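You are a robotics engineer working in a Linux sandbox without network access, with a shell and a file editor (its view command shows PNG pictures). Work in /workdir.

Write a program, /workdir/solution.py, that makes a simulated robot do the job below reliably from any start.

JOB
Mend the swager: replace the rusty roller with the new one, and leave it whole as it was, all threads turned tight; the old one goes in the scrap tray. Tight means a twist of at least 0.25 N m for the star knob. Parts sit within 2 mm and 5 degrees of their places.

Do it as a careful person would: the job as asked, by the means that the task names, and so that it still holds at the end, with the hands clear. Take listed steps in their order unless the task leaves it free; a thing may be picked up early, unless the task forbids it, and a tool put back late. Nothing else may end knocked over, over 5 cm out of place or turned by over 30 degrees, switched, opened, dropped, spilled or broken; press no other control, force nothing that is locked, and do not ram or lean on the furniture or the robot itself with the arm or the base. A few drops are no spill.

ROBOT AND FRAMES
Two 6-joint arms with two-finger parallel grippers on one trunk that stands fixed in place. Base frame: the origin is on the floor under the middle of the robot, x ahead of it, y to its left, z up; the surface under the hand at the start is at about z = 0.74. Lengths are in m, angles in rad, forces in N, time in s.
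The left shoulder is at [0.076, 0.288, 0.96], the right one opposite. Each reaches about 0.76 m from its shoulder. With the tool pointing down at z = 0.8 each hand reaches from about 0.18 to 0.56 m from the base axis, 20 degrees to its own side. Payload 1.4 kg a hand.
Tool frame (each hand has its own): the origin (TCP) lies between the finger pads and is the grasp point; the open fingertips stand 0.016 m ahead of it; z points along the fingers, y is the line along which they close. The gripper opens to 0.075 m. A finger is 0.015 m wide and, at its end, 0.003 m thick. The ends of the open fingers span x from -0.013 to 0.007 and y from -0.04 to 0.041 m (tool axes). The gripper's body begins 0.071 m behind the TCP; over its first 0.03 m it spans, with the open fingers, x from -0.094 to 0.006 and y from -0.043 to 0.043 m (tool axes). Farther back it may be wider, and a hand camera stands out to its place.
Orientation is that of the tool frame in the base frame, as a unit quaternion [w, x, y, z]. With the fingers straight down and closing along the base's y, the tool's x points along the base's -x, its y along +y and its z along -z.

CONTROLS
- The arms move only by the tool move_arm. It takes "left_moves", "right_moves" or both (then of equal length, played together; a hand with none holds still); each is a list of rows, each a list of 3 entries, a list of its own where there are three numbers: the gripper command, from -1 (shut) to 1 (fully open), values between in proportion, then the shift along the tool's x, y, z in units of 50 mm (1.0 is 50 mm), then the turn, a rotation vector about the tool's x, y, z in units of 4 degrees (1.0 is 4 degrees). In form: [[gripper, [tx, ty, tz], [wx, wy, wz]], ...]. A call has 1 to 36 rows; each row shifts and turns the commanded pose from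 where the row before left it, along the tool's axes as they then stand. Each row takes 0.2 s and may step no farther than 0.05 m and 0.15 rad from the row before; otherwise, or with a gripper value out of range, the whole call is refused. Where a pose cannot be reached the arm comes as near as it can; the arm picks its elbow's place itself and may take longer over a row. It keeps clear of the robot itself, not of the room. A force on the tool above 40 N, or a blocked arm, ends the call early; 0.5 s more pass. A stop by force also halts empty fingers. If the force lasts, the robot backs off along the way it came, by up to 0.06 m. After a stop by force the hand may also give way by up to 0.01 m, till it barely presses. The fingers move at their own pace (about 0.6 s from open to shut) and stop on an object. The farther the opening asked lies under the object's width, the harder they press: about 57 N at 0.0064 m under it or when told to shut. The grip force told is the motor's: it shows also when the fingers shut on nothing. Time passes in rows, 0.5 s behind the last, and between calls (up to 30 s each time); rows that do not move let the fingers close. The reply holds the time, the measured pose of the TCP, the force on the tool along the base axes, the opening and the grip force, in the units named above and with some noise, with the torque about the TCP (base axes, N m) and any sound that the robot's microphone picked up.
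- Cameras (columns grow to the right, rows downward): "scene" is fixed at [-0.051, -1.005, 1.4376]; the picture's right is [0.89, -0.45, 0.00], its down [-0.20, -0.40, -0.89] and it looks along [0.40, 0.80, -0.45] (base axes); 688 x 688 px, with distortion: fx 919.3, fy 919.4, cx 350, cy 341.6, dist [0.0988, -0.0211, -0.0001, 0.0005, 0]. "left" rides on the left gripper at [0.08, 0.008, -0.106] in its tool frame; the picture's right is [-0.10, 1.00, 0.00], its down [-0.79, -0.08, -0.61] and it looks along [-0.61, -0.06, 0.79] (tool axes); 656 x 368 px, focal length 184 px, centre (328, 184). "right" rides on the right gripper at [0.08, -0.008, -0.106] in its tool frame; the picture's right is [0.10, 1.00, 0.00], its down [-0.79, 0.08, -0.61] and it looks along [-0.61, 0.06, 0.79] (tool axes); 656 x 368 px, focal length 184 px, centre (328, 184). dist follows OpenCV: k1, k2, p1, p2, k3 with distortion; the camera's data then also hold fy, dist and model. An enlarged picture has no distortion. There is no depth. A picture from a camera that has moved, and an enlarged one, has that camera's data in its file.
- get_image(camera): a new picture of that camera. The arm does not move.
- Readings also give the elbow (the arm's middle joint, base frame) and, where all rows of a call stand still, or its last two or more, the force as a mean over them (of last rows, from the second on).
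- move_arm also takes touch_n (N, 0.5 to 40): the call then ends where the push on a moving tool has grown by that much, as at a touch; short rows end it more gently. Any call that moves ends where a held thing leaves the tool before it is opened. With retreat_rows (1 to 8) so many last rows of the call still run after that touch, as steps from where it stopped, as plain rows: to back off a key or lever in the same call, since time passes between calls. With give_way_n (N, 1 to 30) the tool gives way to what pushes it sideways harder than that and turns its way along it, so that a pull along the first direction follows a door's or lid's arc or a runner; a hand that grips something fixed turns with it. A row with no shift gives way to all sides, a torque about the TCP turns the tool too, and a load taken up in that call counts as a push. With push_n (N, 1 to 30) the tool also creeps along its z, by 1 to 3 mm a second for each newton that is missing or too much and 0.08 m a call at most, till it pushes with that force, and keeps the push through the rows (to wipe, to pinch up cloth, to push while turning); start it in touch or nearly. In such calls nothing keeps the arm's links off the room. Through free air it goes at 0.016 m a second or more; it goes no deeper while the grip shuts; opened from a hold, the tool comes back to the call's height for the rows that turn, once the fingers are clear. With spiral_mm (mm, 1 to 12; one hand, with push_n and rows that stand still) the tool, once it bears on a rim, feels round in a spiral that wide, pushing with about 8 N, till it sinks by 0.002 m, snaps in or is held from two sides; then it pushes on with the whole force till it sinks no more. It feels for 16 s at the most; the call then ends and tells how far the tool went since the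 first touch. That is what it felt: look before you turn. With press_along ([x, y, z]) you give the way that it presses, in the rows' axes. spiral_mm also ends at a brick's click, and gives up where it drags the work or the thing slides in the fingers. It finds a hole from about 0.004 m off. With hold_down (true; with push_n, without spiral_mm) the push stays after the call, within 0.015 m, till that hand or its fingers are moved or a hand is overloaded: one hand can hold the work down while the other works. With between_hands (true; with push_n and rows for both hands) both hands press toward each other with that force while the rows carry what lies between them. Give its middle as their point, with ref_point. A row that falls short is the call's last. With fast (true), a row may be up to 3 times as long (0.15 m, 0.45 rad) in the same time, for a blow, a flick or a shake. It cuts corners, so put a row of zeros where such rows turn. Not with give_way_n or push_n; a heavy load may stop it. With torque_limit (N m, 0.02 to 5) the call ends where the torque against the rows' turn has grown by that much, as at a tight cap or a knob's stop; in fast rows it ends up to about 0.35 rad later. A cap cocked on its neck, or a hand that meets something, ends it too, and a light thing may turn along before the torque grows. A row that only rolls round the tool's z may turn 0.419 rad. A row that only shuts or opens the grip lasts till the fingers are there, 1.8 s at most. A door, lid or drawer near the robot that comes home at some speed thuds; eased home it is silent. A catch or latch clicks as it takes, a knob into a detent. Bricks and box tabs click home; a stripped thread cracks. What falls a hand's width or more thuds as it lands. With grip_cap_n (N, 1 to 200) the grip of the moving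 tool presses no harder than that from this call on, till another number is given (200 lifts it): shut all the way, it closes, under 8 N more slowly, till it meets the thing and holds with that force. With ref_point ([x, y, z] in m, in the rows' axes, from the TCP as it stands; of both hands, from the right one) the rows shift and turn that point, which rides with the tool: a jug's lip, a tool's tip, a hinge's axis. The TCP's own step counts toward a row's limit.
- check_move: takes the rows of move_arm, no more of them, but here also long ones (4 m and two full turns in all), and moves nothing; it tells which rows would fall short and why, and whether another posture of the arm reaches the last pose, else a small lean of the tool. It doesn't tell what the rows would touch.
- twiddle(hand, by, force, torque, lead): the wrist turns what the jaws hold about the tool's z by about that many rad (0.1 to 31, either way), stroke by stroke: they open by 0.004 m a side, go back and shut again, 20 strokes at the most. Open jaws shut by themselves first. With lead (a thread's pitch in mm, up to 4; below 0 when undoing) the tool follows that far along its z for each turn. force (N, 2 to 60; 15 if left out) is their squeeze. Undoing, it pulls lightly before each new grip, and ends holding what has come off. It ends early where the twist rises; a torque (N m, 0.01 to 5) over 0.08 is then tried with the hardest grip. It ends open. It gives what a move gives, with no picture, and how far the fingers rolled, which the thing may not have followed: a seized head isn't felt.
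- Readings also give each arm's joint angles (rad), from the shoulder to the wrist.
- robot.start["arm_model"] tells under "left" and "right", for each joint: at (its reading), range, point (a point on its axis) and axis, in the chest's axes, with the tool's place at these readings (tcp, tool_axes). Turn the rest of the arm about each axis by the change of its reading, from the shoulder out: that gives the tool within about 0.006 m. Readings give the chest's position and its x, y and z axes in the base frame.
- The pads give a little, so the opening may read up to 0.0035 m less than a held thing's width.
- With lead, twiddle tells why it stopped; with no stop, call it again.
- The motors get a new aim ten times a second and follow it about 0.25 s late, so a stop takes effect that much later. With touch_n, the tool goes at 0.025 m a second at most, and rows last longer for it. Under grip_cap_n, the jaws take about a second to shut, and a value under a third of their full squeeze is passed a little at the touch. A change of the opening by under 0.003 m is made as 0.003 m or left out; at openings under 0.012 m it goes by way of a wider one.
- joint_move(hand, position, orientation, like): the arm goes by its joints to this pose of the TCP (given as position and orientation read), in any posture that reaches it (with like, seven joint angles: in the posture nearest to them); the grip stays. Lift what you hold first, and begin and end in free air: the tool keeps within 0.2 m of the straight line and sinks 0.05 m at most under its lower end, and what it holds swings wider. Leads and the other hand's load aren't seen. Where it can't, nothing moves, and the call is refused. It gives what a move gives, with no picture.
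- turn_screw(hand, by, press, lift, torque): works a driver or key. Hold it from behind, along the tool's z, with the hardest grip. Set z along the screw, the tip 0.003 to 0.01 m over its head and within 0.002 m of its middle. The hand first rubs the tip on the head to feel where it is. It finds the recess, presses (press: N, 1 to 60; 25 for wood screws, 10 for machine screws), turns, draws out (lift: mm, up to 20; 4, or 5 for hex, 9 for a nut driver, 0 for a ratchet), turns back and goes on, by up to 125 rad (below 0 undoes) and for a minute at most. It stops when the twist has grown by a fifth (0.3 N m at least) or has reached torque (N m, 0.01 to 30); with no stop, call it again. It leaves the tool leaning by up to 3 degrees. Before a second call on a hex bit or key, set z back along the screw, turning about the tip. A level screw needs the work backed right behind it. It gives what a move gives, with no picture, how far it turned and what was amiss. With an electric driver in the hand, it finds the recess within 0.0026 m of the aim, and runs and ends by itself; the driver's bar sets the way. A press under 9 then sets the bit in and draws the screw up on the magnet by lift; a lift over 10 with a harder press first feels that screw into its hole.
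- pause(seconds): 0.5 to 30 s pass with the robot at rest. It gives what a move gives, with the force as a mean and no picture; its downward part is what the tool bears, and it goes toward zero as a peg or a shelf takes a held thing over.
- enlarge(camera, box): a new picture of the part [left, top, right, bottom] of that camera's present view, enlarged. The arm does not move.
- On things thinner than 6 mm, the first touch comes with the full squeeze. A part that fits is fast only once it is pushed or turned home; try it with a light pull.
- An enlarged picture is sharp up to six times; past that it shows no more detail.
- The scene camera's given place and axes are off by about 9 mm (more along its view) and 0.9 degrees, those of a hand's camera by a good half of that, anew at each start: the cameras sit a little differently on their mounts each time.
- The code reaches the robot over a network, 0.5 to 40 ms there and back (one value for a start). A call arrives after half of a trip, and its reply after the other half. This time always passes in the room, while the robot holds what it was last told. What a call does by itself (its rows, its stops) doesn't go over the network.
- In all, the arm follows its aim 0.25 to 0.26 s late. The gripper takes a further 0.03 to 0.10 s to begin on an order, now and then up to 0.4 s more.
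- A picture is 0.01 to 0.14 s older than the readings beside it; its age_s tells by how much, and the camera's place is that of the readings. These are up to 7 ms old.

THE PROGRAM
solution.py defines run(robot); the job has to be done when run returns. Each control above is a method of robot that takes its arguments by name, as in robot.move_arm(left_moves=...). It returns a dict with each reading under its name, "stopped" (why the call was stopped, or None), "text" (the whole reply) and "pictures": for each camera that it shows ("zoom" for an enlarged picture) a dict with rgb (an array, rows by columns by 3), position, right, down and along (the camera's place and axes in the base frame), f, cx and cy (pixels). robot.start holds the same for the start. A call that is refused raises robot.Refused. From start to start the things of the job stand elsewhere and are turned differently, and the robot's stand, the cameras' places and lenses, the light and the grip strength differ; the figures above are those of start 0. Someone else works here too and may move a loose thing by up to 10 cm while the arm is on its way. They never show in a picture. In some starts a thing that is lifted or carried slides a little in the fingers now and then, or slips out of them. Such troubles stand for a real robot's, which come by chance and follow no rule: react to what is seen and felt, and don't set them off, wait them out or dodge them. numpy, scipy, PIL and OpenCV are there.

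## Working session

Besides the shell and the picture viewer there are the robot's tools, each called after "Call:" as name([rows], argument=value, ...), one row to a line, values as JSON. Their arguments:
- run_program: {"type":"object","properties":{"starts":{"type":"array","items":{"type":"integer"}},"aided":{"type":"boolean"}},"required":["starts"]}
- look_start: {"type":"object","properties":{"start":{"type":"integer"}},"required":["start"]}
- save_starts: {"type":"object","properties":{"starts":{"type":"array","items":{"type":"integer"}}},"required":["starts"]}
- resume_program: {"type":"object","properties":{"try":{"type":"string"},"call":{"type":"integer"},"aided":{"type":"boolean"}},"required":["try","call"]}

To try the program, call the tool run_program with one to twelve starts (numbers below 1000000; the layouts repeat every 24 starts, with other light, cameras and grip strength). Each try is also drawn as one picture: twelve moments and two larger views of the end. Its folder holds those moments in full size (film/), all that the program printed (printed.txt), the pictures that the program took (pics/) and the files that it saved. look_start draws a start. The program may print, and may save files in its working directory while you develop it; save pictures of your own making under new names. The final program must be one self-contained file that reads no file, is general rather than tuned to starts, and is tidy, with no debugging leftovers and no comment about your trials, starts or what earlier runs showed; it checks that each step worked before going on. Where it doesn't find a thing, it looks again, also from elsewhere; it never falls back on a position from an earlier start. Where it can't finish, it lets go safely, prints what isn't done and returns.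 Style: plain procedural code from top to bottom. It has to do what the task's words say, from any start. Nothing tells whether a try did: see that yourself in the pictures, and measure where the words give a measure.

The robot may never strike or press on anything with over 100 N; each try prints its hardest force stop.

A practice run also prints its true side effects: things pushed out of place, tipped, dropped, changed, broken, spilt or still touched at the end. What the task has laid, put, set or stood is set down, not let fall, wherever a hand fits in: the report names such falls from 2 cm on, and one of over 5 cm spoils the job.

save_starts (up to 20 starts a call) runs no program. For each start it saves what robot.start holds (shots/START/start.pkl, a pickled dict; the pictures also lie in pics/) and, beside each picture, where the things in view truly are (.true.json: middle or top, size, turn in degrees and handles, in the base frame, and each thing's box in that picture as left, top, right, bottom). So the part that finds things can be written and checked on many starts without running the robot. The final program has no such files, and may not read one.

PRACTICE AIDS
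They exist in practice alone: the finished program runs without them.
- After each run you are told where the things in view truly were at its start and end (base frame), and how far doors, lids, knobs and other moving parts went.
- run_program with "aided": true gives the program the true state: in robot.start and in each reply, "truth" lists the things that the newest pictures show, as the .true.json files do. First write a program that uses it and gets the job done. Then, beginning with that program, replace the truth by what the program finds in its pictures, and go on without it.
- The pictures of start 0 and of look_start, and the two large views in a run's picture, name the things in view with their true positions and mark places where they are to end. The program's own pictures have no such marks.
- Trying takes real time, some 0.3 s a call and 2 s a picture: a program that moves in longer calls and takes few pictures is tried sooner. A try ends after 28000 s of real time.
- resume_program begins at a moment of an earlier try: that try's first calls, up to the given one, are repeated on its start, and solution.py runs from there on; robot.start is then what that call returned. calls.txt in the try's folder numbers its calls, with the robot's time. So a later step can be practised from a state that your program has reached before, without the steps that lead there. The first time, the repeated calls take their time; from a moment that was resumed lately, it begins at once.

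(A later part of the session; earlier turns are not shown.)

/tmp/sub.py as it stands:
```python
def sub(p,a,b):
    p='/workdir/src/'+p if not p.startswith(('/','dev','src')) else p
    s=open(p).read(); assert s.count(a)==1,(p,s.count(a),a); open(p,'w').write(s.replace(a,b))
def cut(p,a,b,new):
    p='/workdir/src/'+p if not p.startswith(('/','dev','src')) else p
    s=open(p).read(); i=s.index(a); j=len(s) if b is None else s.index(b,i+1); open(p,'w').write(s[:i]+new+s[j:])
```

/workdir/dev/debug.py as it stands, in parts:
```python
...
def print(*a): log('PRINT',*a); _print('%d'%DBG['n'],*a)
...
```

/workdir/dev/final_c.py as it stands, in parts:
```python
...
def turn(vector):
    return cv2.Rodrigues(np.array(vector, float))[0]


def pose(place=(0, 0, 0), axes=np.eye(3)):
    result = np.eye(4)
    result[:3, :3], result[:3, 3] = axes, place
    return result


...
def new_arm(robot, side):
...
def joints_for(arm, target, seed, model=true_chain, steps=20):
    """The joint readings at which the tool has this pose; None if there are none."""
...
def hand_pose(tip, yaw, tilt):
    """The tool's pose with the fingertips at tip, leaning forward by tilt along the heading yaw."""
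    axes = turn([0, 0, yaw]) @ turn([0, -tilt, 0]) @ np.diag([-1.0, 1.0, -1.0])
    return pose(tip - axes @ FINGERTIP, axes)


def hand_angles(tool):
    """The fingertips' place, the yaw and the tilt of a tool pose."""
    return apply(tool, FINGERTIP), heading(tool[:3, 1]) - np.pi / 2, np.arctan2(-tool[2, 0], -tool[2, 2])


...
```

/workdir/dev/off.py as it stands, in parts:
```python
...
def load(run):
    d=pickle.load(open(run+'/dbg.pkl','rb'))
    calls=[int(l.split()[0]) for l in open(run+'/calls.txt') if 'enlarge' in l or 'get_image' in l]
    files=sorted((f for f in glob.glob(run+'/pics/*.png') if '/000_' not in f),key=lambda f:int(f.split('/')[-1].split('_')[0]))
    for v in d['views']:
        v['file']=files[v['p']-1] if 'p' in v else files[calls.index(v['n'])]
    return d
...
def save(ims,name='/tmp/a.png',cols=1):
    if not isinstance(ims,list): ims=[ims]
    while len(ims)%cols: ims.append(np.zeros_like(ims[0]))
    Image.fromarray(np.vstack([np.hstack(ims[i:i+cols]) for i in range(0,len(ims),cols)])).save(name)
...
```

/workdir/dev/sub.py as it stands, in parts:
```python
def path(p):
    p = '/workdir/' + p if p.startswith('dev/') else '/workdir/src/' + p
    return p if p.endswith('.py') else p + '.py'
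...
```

View /workdir/dev/s304.png

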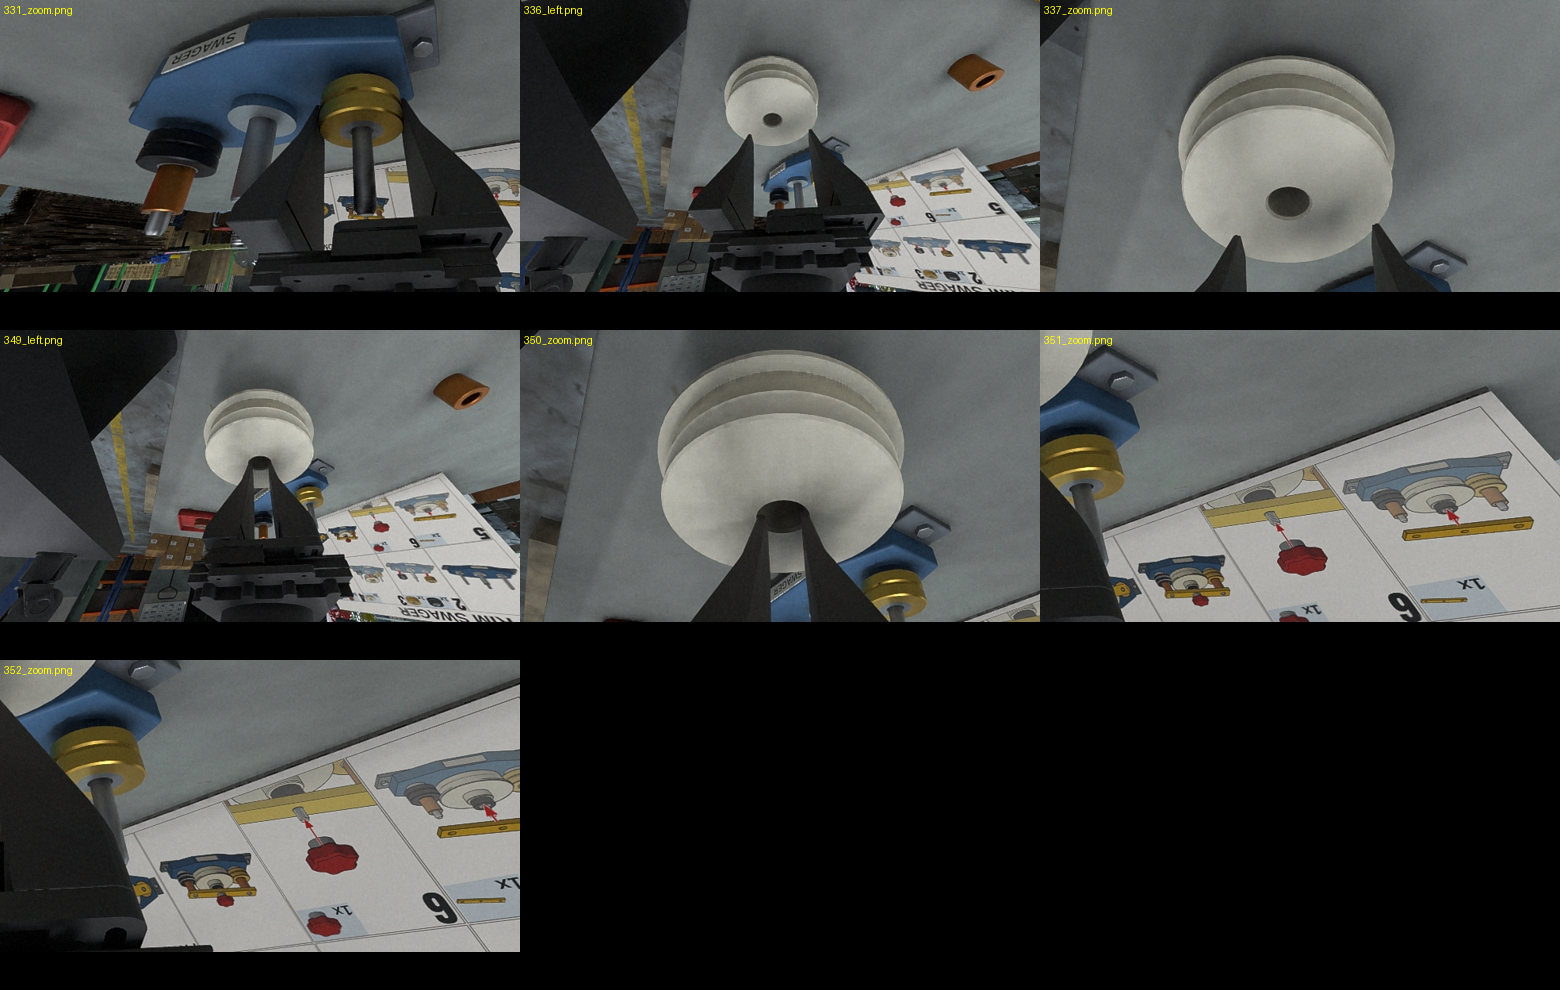

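View /workdir/runs/050_start304/film/07_382s.png

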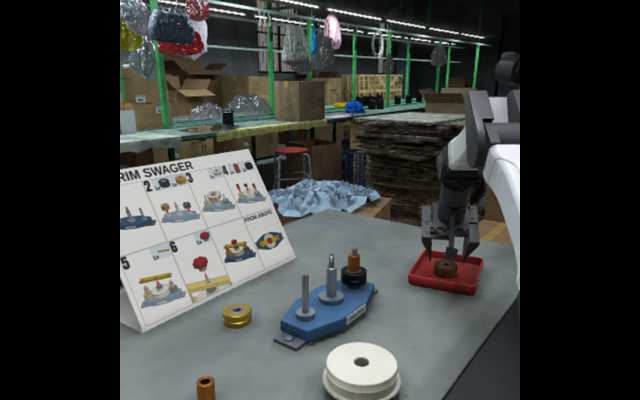

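```bash
cd /workdir && python - <<'E'
from PIL import Image, ImageDraw
import glob,os
fs=sorted(glob.glob('/workdir/runs/050_start304/pics/*.png'))
sel=[f for f in fs if os.path.basename(f)[:3].isdigit() and 195<=int(os.path.basename(f)[:3])<=228]
print([os.path.basename(f) for f in sel])
W,H=520,295
im=Image.new('RGB',(W*3,H*((len(sel)+2)//3)))
for i,f in enumerate(sel):
    a=Image.open(f).convert('RGB'); a.thumbnail((W,H)); ImageDraw.Draw(a).text((4,4),os.path.basename(f),fill=(255,255,0)); im.paste(a,(i%3*W,i//3*H))
im.save('/workdir/dev/s304b.png')
E
grep -h -o "The [a-z ]* slipped" runs/*/printed.txt | sort | uniq -c; grep -l "disc slipped" runs/*/printed.txt; ls -d runs/*/ | wc -l
python - <<'E'
import pickle,numpy as np
s=pickle.load(open('/workdir/shots/0/start.pkl','rb'))
m=s['arm_model']['left']
for k in m: print(k,np.round(m[k],3).tolist())
E
cat src/40_vision.py
```

```text
['195_zoom.png', '197_zoom.png', '204_zoom.png', '206_left.png', '207_zoom.png', '216_zoom.png', '218_zoom.png', '224_zoom.png', '226_left.png', '227_zoom.png']
     15 The bar slipped
      9 The collar slipped
      5 The disc slipped
     15 The knob slipped
      1 The leaning knob slipped
     13 The new roller slipped
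      6 The rusty roller slipped
      1 The spacer slipped
      1 The upturned knob slipped
runs/023_start12/printed.txt
runs/024_start17/printed.txt
runs/032_start100/printed.txt
runs/041_start201/printed.txt
runs/050_start304/printed.txt
165
at [0.673, 0.107, 0.0, 1.511, 1.522, 1.564, 0.67]
range [[-2.583, 3.019], [-1.536, 2.059], [0.0, 0.0], [0.035, 3.054], [-1.536, 1.536], [0.035, 3.107], [-2.059, 2.059]]
point [[0.06, 0.3, -0.041], [0.076, 0.288, 0.0], [0.076, 0.288, 0.0], [0.098, 0.27, 0.262], [0.291, 0.116, 0.311], [0.322, 0.091, 0.237], [0.291, 0.115, 0.202]]
axis [[0.0, 0.0, -1.0], [0.623, 0.782, 0.0], [0.0, 0.0, 0.0], [0.623, 0.782, 0.0], [0.623, 0.782, 0.0], [0.782, -0.623, 0.002], [0.003, 0.007, 1.0]]
# ---------------------------------------------------------------- seeing

def project(view, points):
    return points[..., :2] / points[..., 2:] * view["f"] + view["centre"]


def rays(view, pixels):
    return np.c_[(pixels - view["centre"]) / view["f"], np.ones(len(pixels))]


def solids_in(view):
    return [(name, piece, place) for name, place in view["poses"].items() for piece in SHAPES[name]]


def cast(solids, directions):
    """For each ray from the camera: the depth and the index (or -1) of the first solid it meets."""
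    depth, first = np.full(len(directions), np.inf), np.full(len(directions), -1)
    lengths = (directions ** 2).sum(1)
    for index, (_, piece, place) in enumerate(solids):
        middle = apply(place, piece["middle"])
        near = np.nonzero(middle @ middle - (directions @ middle) ** 2 / lengths < piece["radius"] ** 2)[0]
        normals = piece["planes"][:, :3] @ place[:3, :3].T
        slant = directions[near] @ normals.T + 1e-12
        crossing = (normals @ place[:3, 3] - piece["planes"][:, 3]) / slant
        enter = np.where(slant < 0, crossing, -np.inf).max(1)
        hit = (enter < np.where(slant > 0, crossing, np.inf).min(1)) & (enter > 0) & (enter < depth[near])
        depth[near[hit]], first[near[hit]] = enter[hit], index
    return depth, first


def sketch(view, step):
    """A coarse drawing of the expected view: its pixels, and the name and colour seen at each."""
    height, width = view["rgb"].shape[:2]
    pixels = np.dstack(np.meshgrid(np.arange(step // 2, width, step), np.arange(step // 2, height, step)))
    solids = solids_in(view)
    first = cast(solids, rays(view, pixels.reshape(-1, 2)))[1].reshape(pixels.shape[:2])
    return (pixels, np.array([name for name, _, _ in solids] + [""])[first],
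            np.array([piece["colour"] for _, piece, _ in solids] + [0])[first])


def on_level(view, pixels, height):
    """Where the rays through these pixels meet a level plane."""
    directions = rays(view, pixels) @ view["eye"][:3, :3].T
    reach = (height - view["eye"][2, 3]) / np.minimum(directions[:, 2], -1e-3)
    return view["eye"][:3, 3] + directions * reach[:, None]


def likeness(features, colour):
    """How well pixels fit a colour, from 0 to 1."""
    inside = np.minimum(features - RANGES[colour, :, 0], RANGES[colour, :, 1] - features)
    return np.clip(inside / 0.1 + 0.5, 0, 1).min(-1)


def balance(view):
    """Expresses the picture's colours relative to the bare bench in it."""
    smooth = cv2.GaussianBlur(view["rgb"].astype(np.float32), (0, 0), 0.8)
    pixels, names, _ = sketch(view, 8)
    samples = smooth[pixels[..., 1], pixels[..., 0]].reshape(-1, 3)
    grey = (np.ptp(samples, axis=1) < 0.25 * samples.max(1)) & (samples.max(1) > 30)
    near = norm(on_level(view, pixels.reshape(-1, 2), 0) - view["eye"][:3, 3], axis=1) < 0.45
    bench = grey & near & (names.ravel() == "")
    usable = next((samples[chosen] for chosen in (bench, grey) if chosen.sum() > 40), samples[:, [1, 1, 1]])
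    view["smooth"] = smooth / np.maximum(np.median(usable, axis=0), 1)
    red, green, blue = cv2.split(view["smooth"] + np.float32(0.04))
    view["features"] = np.dstack([np.log(red / green), np.log(green / blue),
                                  np.maximum(red, np.maximum(green, blue))])


def expect(view, arm):
    """Fills in where the camera should see each thing."""
    tool = inverse(arm["mount"])
    view["eye"] = tool_pose(arm) @ arm["mount"]
    view["poses"] = {name: inverse(view["eye"]) @ place for name, place in things.items()}
    view["poses"].update({"finger+": tool @ pose([0, arm["width"] / 2, 0]), "palm": tool,
                          "finger-": tool @ pose([0, -arm["width"] / 2, 0])})
    if arm["held"]:
        view["poses"][arm["held"]] = tool @ arm["grasp"]


def photograph(arm, points=None, margin=12):
    """A picture from the hand's camera, enlarged to take in the given points."""
    size = arm["lens"]["size"]
    if points is None:
        picture = arm["robot"].get_image(camera=arm["side"])["pictures"][arm["side"]]
    else:
        ahead = apply(inverse(tool_pose(arm) @ arm["mount"]), points)
        ahead[:, 2] = np.maximum(ahead[:, 2], 0.02)
        pixels = project(arm["lens"], ahead)
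        low, high = np.clip(pixels.min(0) - margin, 0, size), np.clip(pixels.max(0) + margin, 0, size)
        span = size * np.clip(((high - low) / size).max(), 0.2, 0.99)
        corner = np.clip((low + high - span) / 2, 0, size - span)
        frame = [int(value) for value in np.r_[corner, corner + span]]
        picture = arm["robot"].enlarge(camera=arm["side"], box=frame)["pictures"]["zoom"]
    view = {"rgb": picture["rgb"], "f": picture["f"], "centre": np.array([picture["cx"], picture["cy"]]) - 0.5}
    expect(view, arm)
    balance(view)
    return view


def outline(view, names):
    """Points along the visible outlines of these things, with outward normals and colours."""
    solids, size, found = solids_in(view), np.array(view["rgb"].shape[1::-1]), [np.zeros((0, 6))]
    for index, (name, piece, place) in enumerate(solids):
        if name not in names or HUES[piece["colour"]] == "steel":
            continue
        facing = piece["sides"] @ inverse(place)[:, 3] > 0
        ends = apply(place, piece["corners"])[piece["edges"][facing[:, 0] != facing[:, 1]]]
        ends = ends[(ends[:, :, 2] > 0.02).all(1)]
        lengths = norm(project(view, ends[:, 1]) - project(view, ends[:, 0]), axis=1)
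        along = np.arange(2, lengths.sum(), 4.0)
        edge = np.searchsorted(np.cumsum(lengths), along)
        share = ((np.cumsum(lengths)[edge] - along) / lengths[edge])[:, None]
        first, second = ends[edge, 0], ends[edge, 1]
        share = share * second[:, 2:] / (share * second[:, 2:] + (1 - share) * first[:, 2:])
        across = np.cross(first, second)
        across *= -np.sign(across @ apply(place, piece["middle"]))[:, None]
        normals = across[:, :2] / norm(across[:, :2], axis=1)[:, None]
        found.append(np.c_[share * first + (1 - share) * second, normals, np.full(len(edge), index)])
    found = np.vstack(found)
    pixels = project(view, found[:, :3])
    found = found[((pixels > 4) & (pixels < size - 5)).all(1)]
    pixels, normals, index = project(view, found[:, :3]), found[:, 3:5], found[:, 5].astype(int)
    colours = np.array([piece["colour"] for _, piece, _ in solids] + [0])
    inner = cast(solids, rays(view, pixels - 0.4 * normals))[1]
    depth, outer = cast(solids, rays(view, pixels + 2.0 * normals))
    seen = (inner == index) & (depth > found[:, 2] - 0.004) & (colours[inner] != colours[outer])
    return {"points": found[seen, :3], "pixels": pixels[seen], "normals": normals[seen],
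            "names": np.array([name for name, _, _ in solids])[index[seen]],
            "inner": colours[inner[seen]], "outer": colours[outer[seen]]}


def find_edges(view, marks, reach):
    """For each outline point: the offset along its normal to the likeliest edge, and a rating.

    A glossy thing turns grey toward its outline, so its colour also counts a little way in.
    """
    steps = np.arange(-reach - 9, reach + 4)
    spots = (marks["pixels"][:, None] + steps[:, None] * marks["normals"][:, None]).astype(np.float32)
    profile = cv2.remap(view["smooth"], spots, None, cv2.INTER_CUBIC, borderMode=cv2.BORDER_REPLICATE)
    features = cv2.remap(view["features"], spots, None, cv2.INTER_NEAREST, borderMode=cv2.BORDER_REPLICATE)
    inner, outer = (likeness(features, marks[side][:, None]) for side in ("inner", "outer"))
    at = np.arange(2 * reach + 1) + 9
    before, here, after = (norm(profile[:, at + k + 1] - profile[:, at + k - 1], axis=2) for k in (-1, 0, 1))
    within = np.maximum(0.5 * (inner[:, at - 3] + inner[:, at - 2]), 0.25 * (inner[:, at - 9] + inner[:, at - 6]))
    beyond = (inner[:, at + 2] + inner[:, at + 3]) / 2
    backdrop = (outer[:, at + 2] + outer[:, at + 3]) / 2
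    change = within - beyond * (1 - 0.7 * backdrop)
    rating = ((here >= before) & (here > after)) * np.clip(change, 0, 1) * (0.5 + 0.5 * backdrop)
    rating = rating * here / (here + 0.12)
    best = (rating * np.exp(-(steps[at] / reach) ** 2)).argmax(1)
    before, here, after, rating = (values[np.arange(len(best)), best] for values in (before, here, after, rating))
    fraction = 0.5 * (before - after) / np.minimum(before - 2 * here + after, -1e-6)
    return steps[at][best] + np.clip(fraction, -0.5, 0.5), rating


def fit(view, groups, reaches=(10, 6, 4, 3, 2)):
    """Moves things in the view until their outlines lie on the picture's edges.

    Each group is (names, spread): its things move together, in the axes of the first of them,
    by about the spread (three shifts and three turns). Returns, for each point of the outlines,
    whether it was found and how it moves with the first group; and the information gained on
    that group's pose.
    """
    names = {name for members, _ in groups for name in members}
    prior = 1 / np.concatenate([spread for _, spread in groups]) ** 2
    total = np.zeros(len(prior))
    for reach in reaches:
        marks = outline(view, names)
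        if len(marks["points"]) < 8:
            return np.zeros(1, bool), np.zeros((1, 6)), np.zeros((6, 6))
        offsets, rating = find_edges(view, marks, reach)
        points, normals = marks["points"], marks["normals"]
        push = view["f"] / points[:, 2:] * np.c_[normals, -(normals * points[:, :2]).sum(1) / points[:, 2]]
        slope = []
        for members, _ in groups:
            frame = view["poses"][members[0]]
            both = np.c_[push @ frame[:3, :3], np.cross(points - frame[:3, 3], push) @ frame[:3, :3]]
            slope.append(both * np.isin(marks["names"], members)[:, None])
        slope, step = np.hstack(slope), np.zeros(len(prior))
        for width in (0.6, 0.4, 0.25, 0.25, 0.25):
            weight = rating / (1 + ((offsets - slope @ step) / (width * reach)) ** 2)
            firmness = slope.T @ (slope * weight[:, None]) + np.diag(prior)
            step = np.linalg.solve(firmness, slope.T @ (weight * offsets) - prior * total)
        total += step
        for (members, _), six in zip(groups, step.reshape(-1, 6)):
            frame = view["poses"][members[0]]
            change = frame @ twist(six) @ inverse(frame)
            view["poses"].update({name: change @ view["poses"][name] for name in members})
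    found = (rating > 0.1) & (np.abs(offsets - slope @ step) < 1.3)
    return found, slope[:, :6], inverse(inverse(firmness)[:6, :6]) - np.diag(prior[:6])


def slide_onto(view, names, span):
    """Shifts these things across the view, by up to span pixels, to where their colours are."""
    step = 6
    pixels, seen, colours = sketch(view, step)
    features, border, match = view["features"][pixels[..., 1], pixels[..., 0]], span // step + 1, 0
    for colour in np.unique(colours[np.isin(seen, names)]):
        if HUES[colour] not in ("steel", "white"):
            wanted = np.isin(seen, names) & (colours == colour)
            hue = HUES.index("black") if HUES[colour] == "dark" else colour
            picture = (likeness(features, hue) - 0.3) * (wanted | (colours != colour))
            picture = np.pad(picture, border).astype(np.float32)
            match = match + cv2.matchTemplate(picture, wanted.astype(np.float32), cv2.TM_CCORR)
    if np.ndim(match):
        shift = (np.array(np.unravel_index(match.argmax(), match.shape))[::-1] - border) * step
        depth = np.mean([apply(view["poses"][name], SHAPES[name][0]["middle"])[2] for name in names])
        change = pose(np.r_[shift * depth / view["f"], 0])
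        view["poses"].update({name: change @ view["poses"][name] for name in names})


def spread(across, up, tip, spin):
    """A spread for fit, from millimetres and degrees."""
    return np.r_[np.array([across, across, up]) / 1000, np.radians([tip, tip, spin])] + 1e-6


def patches(view, colour, smallest, unexplained=None):
    """The pixels of each patch of a colour, the largest first."""
    mask = likeness(view["features"], HUES.index(colour)) > 0.5
    if unexplained is not None:
        mask &= unexplained
    mask = cv2.morphologyEx(mask.astype(np.uint8), cv2.MORPH_OPEN, np.ones((2, 2), np.uint8))
    _, labels, stats, _ = cv2.connectedComponentsWithStats(cv2.dilate(mask, np.ones((5, 5), np.uint8)))
    found = [np.argwhere((labels == k) & (mask > 0))[:, ::-1]
             for k in 1 + np.argsort(-stats[1:, cv2.CC_STAT_AREA])[:8]]
    return [pixels for pixels in found if len(pixels) >= smallest]


def long_axis(points):
    return heading(np.linalg.eigh(np.cov(points[:, :2].T))[1][:, 1])

Traceback (most recent call last):
  File "<stdin>", line 4, in <module>
numpy._core._exceptions._UFuncOutputCastingError: Cannot cast ufunc 'multiply' output from dtype('float64') to dtype('bool') with casting rule 'same_kind'
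```

View /workdir/dev/s304b.png

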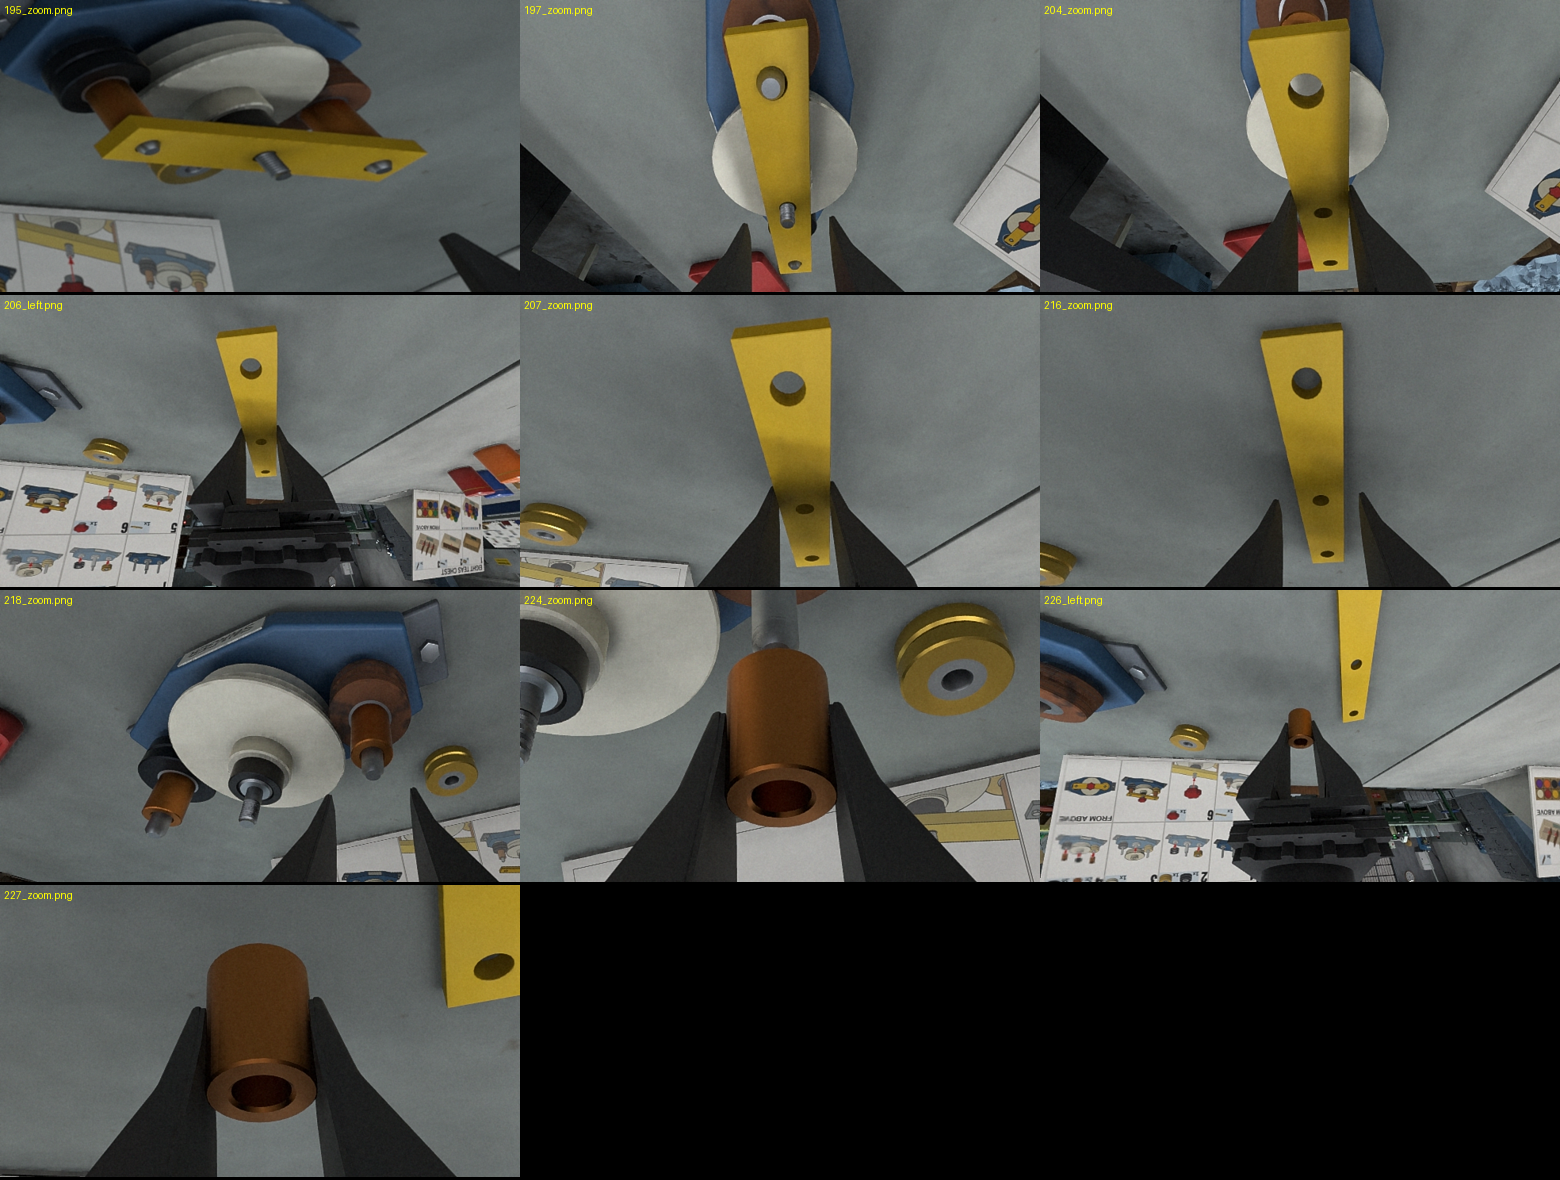

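```bash
cd /workdir && cat > dev/sheet.py <<'E'
from PIL import Image, ImageDraw
import glob,os,sys
run,a,b=sys.argv[1],int(sys.argv[2]),int(sys.argv[3])
fs=sorted(glob.glob('/workdir/runs/%s/pics/*.png'%run))
sel=[f for f in fs if os.path.basename(f).split('_')[0].isdigit() and a<=int(os.path.basename(f).split('_')[0])<=b]
print([os.path.basename(f) for f in sel])
W,H=440,250
im=Image.new('RGB',(W*3,H*((len(sel)+2)//3)))
for i,f in enumerate(sel):
    x=Image.open(f).convert('RGB'); x.thumbnail((W,H)); ImageDraw.Draw(x).text((4,4),os.path.basename(f),fill=(255,255,0)); im.paste(x,(i%3*W,i//3*H))
im.save('/workdir/dev/sheet.png')
E
python dev/sheet.py 050_start304 256 273; sed -n '212,236p' runs/050_start304/calls.txt | tr '\n' '|'
```

```text
['256_zoom.png', '259_zoom.png', '266_zoom.png', '268_left.png', '269_zoom.png', '270_right.png', '271_zoom.png', '272_zoom.png', '273_zoom.png']
212 331.3 s move_arm|213 332.4 s move_arm|214 333.6 s move_arm|215 334.7 s move_arm|216 335.6 s move_arm|217 336.5 s move_arm|218 337.8 s move_arm|219 337.8 s enlarge|220 342.3 s move_arm|221 342.3 s enlarge|222 343.3 s move_arm|223 344.4 s move_arm|224 345.3 s move_arm|225 346.2 s move_arm|226 347.7 s move_arm|227 351.0 s move_arm|228 351.0 s enlarge|229 353.4 s move_arm|230 353.4 s get_image|231 353.4 s enlarge|232 353.5 s get_image|233 353.6 s enlarge|234 353.7 s enlarge|235 353.8 s enlarge|236 357.1 s move_arm|
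```

View /workdir/dev/sheet.png

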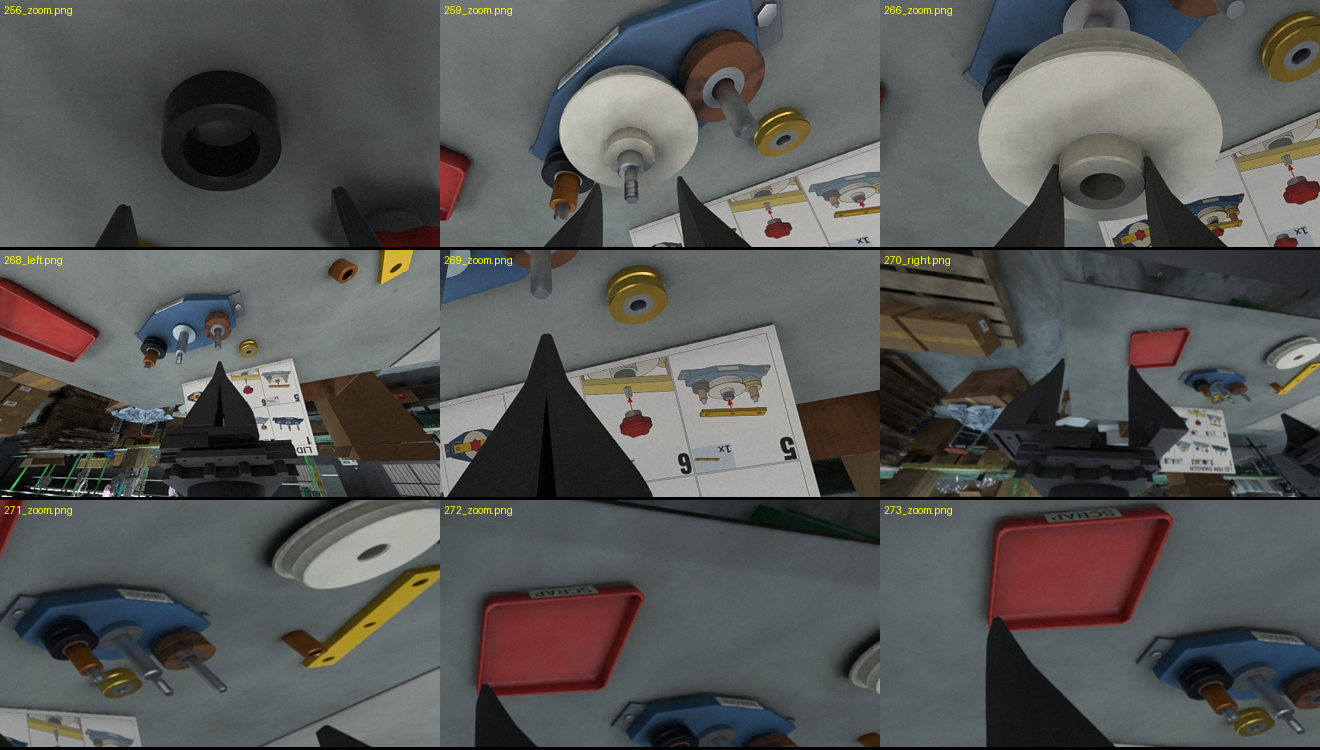

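```bash
cd /workdir && cat dev/sub.py; cat > dev/reach_ho.py <<'E'
import sys,pickle; sys.path.insert(0,'/workdir/dev')
import importlib.util
spec=importlib.util.spec_from_file_location('S','/workdir/dev/final_c.py'); S=importlib.util.module_from_spec(spec); spec.loader.exec_module(S)
import numpy as np
np.set_printoptions(precision=2,suppress=True,linewidth=200)
class R: start=pickle.load(open('/workdir/shots/0/start.pkl','rb'))
for side in ('left','right'):
    arm=S.new_arm(R,side); sg=arm['sign']
    print(side,arm['range'].T)
    for x in (0.32,0.36,0.40,0.44):
      for z in (0.98,1.03):
        out=[]
        for d,back in ((0.2,0),(0.35,0),(0.5,0),(0.35,0.07),(0.5,0.07),(0.65,0),(0.65,0.07)):
            a=np.array([0.3,0.3*sg,0.85,0,0.35]); b=np.array([x,sg*(0.012+back),z,sg*np.pi/2,-np.pi/2+d])
            j=arm['joints']; ok=True; marg=9
            for st in np.linspace(a,b,25):
                k=S.joints_for(arm,S.hand_pose(st[:3],*st[3:]),j,S.chain)
                if k is None: ok=False; continue
                j=k; marg=min(marg,np.abs(j-arm['range'].T).min())
            out.append('%s%.2f'%(' ' if ok else 'X',marg))
            if (d,back)==(0.35,0): jj=j
        print(x,z,out,jj)
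E
python dev/reach_ho.py
```

```text
def path(p):
    p = '/workdir/' + p if p.startswith('dev/') else '/workdir/src/' + p
    return p if p.endswith('.py') else p + '.py'
def sub(p,a,b):
    p=path(p); s=open(p).read(); assert s.count(a)==1,(p,s.count(a),a); open(p,'w').write(s.replace(a,b))
def cut(p,a,b,new):
    p=path(p); s=open(p).read(); i=s.index(a); j=len(s) if b is None else s.index(b,i+1); open(p,'w').write(s[:i]+new+s[j:])
left [[-2.58 -1.54  0.03 -1.54  0.03 -2.06]
 [ 3.02  2.06  3.05  1.54  3.11  2.06]]
0.32 0.98 ['X0.08', 'X0.16', 'X0.18', ' 0.14', ' 0.20', 'X0.02', ' 0.20'] [0.29 0.15 2.22 0.47 0.5  1.9 ]
0.32 1.03 ['X0.08', 'X0.12', 'X0.15', ' 0.06', ' 0.10', 'X0.02', ' 0.13'] [0.29 0.07 2.11 0.67 0.5  1.9 ]
0.36 0.98 ['X0.15', 'X0.19', 'X0.05', ' 0.14', ' 0.18', 'X0.08', ' 0.22'] [0.26 0.28 2.05 0.57 0.5  1.84]
0.36 1.03 ['X0.04', 'X0.08', 'X0.05', ' 0.02', ' 0.06', 'X0.08', ' 0.09'] [0.26 0.21 1.95 0.75 0.5  1.84]
0.4 0.98 ['X0.09', 'X0.04', 'X0.10', ' 0.08', ' 0.13', 'X0.13', ' 0.17'] [0.26 0.37 1.99 0.38 0.46 2.02]
0.4 1.03 ['X0.00', 'X0.03', 'X0.06', 'X0.00', ' 0.01', 'X0.09', ' 0.05'] [0.26 0.29 1.88 0.56 0.46 2.02]
0.44 0.98 ['X0.02', 'X0.07', 'X0.12', ' 0.02', ' 0.07', ' 0.02', ' 0.11'] [0.23 0.5  1.78 0.5  0.45 1.97]
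0.44 1.03 ['X0.01', 'X0.03', 'X0.00', 'X0.00', 'X0.00', ' 0.02', 'X0.02'] [0.23 0.43 1.68 0.67 0.45 1.97]
right [[-2.58 -1.54  0.03 -1.54  0.03 -2.06]
 [ 3.02  2.06  3.05  1.54  3.11  2.06]]
0.32 0.98 ['X0.08', 'X0.16', 'X0.18', ' 0.14', ' 0.20', 'X0.02', ' 0.20'] [0.29 0.15 2.22 0.47 0.5  1.9 ]
0.32 1.03 ['X0.08', 'X0.12', 'X0.15', ' 0.06', ' 0.10', 'X0.02', ' 0.13'] [0.29 0.07 2.11 0.67 0.5  1.9 ]
0.36 0.98 ['X0.15', 'X0.19', 'X0.05', ' 0.14', ' 0.18', 'X0.08', ' 0.22'] [0.26 0.28 2.05 0.57 0.5  1.84]
0.36 1.03 ['X0.04', 'X0.08', 'X0.05', ' 0.02', ' 0.06', 'X0.08', ' 0.09'] [0.26 0.21 1.95 0.75 0.5  1.84]
0.4 0.98 ['X0.09', 'X0.04', 'X0.10', ' 0.08', ' 0.13', 'X0.13', ' 0.17'] [0.26 0.37 1.99 0.38 0.46 2.02]
0.4 1.03 ['X0.00', 'X0.03', 'X0.06', 'X0.00', ' 0.01', 'X0.09', ' 0.05'] [0.26 0.29 1.88 0.56 0.46 2.02]
0.44 0.98 ['X0.02', 'X0.07', 'X0.12', ' 0.02', ' 0.07', ' 0.02', ' 0.11'] [0.23 0.5  1.78 0.5  0.45 1.97]
0.44 1.03 ['X0.01', 'X0.02', 'X0.00', 'X0.00', 'X0.00', ' 0.02', 'X0.02'] [0.23 0.43 1.68 0.67 0.45 1.97]
```

```bash
cd /workdir && cat > dev/reach_ho.py <<'E'
import sys,pickle
import importlib.util
spec=importlib.util.spec_from_file_location('S','/workdir/dev/final_c.py'); S=importlib.util.module_from_spec(spec); spec.loader.exec_module(S)
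import numpy as np
np.set_printoptions(precision=2,suppress=True,linewidth=200)
class R: start=pickle.load(open('/workdir/shots/0/start.pkl','rb'))
arm=S.new_arm(R,'left'); sg=1
for x in (0.34,0.38,0.42):
  for z in (0.96,1.0):
    for spin in (0,0.4,0.8,-0.4):
        out=[]
        for d,back in ((0.2,0),(0.35,0),(0.5,0),(0.35,0.07)):
            F=S.pose([x,sg*(0.012+back),z],S.turn([0,0,sg*np.pi/2])@S.turn([0,np.pi/2,0])@S.turn([0,0,-sg*spin]))
            T=F@S.hand_pose(np.zeros(3),0,d)
            j=S.joints_for(arm,T,[0.26,0.3,2,0.5,0.5,1.5],S.chain,60)
            out.append('none' if j is None else '%.2f'%np.abs(j-arm['range'].T).min())
            if (d,back)==(0.35,0): jj=j; ang=S.hand_angles(T)[1:]; cam=(T@arm['mount'])[:3,3]
        print(x,z,spin,out,jj,np.array(ang),cam)
E
python dev/reach_ho.py
```

```text
0.34 0.96 0 ['none', 'none', 'none', '0.17'] None [ 1.57 -1.22] [0.33 0.1  1.08]
0.34 0.96 0.4 ['none', 'none', 'none', '0.21'] None [ 1.57 -1.22] [0.29 0.1  1.07]
0.34 0.96 0.8 ['none', '0.07', '0.10', '0.29'] [ 0.37  0.23  2.59 -0.85  0.66  1.99] [ 1.57 -1.22] [0.25 0.1  1.04]
0.34 0.96 -0.4 ['none', 'none', 'none', '0.16'] None [ 1.57 -1.22] [0.38 0.1  1.07]
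0.34 1.0 0 ['none', 'none', 'none', '0.17'] None [ 1.57 -1.22] [0.33 0.1  1.12]
0.34 1.0 0.4 ['none', 'none', 'none', '0.21'] None [ 1.57 -1.22] [0.29 0.1  1.11]
0.34 1.0 0.8 ['none', '0.07', '0.10', '0.29'] [ 0.37  0.07  2.53 -0.63  0.66  1.99] [ 1.57 -1.22] [0.25 0.1  1.08]
0.34 1.0 -0.4 ['none', 'none', 'none', '0.16'] None [ 1.57 -1.22] [0.38 0.1  1.11]
0.38 0.96 0 ['none', 'none', 'none', '0.20'] None [ 1.57 -1.22] [0.37 0.1  1.08]
0.38 0.96 0.4 ['none', 'none', 'none', '0.24'] None [ 1.57 -1.22] [0.33 0.1  1.07]
0.38 0.96 0.8 ['0.01', '0.10', '0.14', '0.31'] [ 0.32  0.33  2.42 -0.76  0.62  1.96] [ 1.57 -1.22] [0.29 0.1  1.04]
0.38 0.96 -0.4 ['none', 'none', 'none', '0.20'] None [ 1.57 -1.22] [0.42 0.1  1.07]
0.38 1.0 0 ['none', 'none', 'none', '0.20'] None [ 1.57 -1.22] [0.37 0.1  1.12]
0.38 1.0 0.4 ['none', 'none', 'none', '0.24'] None [ 1.57 -1.22] [0.33 0.1  1.11]
0.38 1.0 0.8 ['0.01', '0.10', '0.14', '0.31'] [ 0.32  0.19  2.38 -0.58  0.62  1.96] [ 1.57 -1.22] [0.29 0.1  1.08]
0.38 1.0 -0.4 ['none', 'none', 'none', '0.20'] None [ 1.57 -1.22] [0.42 0.1  1.11]
0.42 0.96 0 ['none', 'none', 'none', '0.24'] None [ 1.57 -1.22] [0.41 0.1  1.08]
0.42 0.96 0.4 ['none', 'none', '0.03', '0.27'] None [ 1.57 -1.22] [0.37 0.1  1.07]
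0.42 0.96 0.8 ['0.03', '0.13', '0.17', '0.33'] [ 0.29  0.43  2.25 -0.67  0.59  1.93] [ 1.57 -1.22] [0.33 0.1  1.04]
0.42 0.96 -0.4 ['none', 'none', 'none', '0.24'] None [ 1.57 -1.22] [0.46 0.1  1.07]
0.42 1.0 0 ['none', 'none', 'none', '0.24'] None [ 1.57 -1.22] [0.41 0.1  1.12]
0.42 1.0 0.4 ['none', 'none', '0.03', '0.27'] None [ 1.57 -1.22] [0.37 0.1  1.11]
0.42 1.0 0.8 ['0.03', '0.13', '0.17', '0.33'] [ 0.29  0.31  2.21 -0.5   0.59  1.93] [ 1.57 -1.22] [0.33 0.1  1.08]
0.42 1.0 -0.4 ['none', 'none', 'none', '0.24'] None [ 1.57 -1.22] [0.46 0.1  1.11]
```

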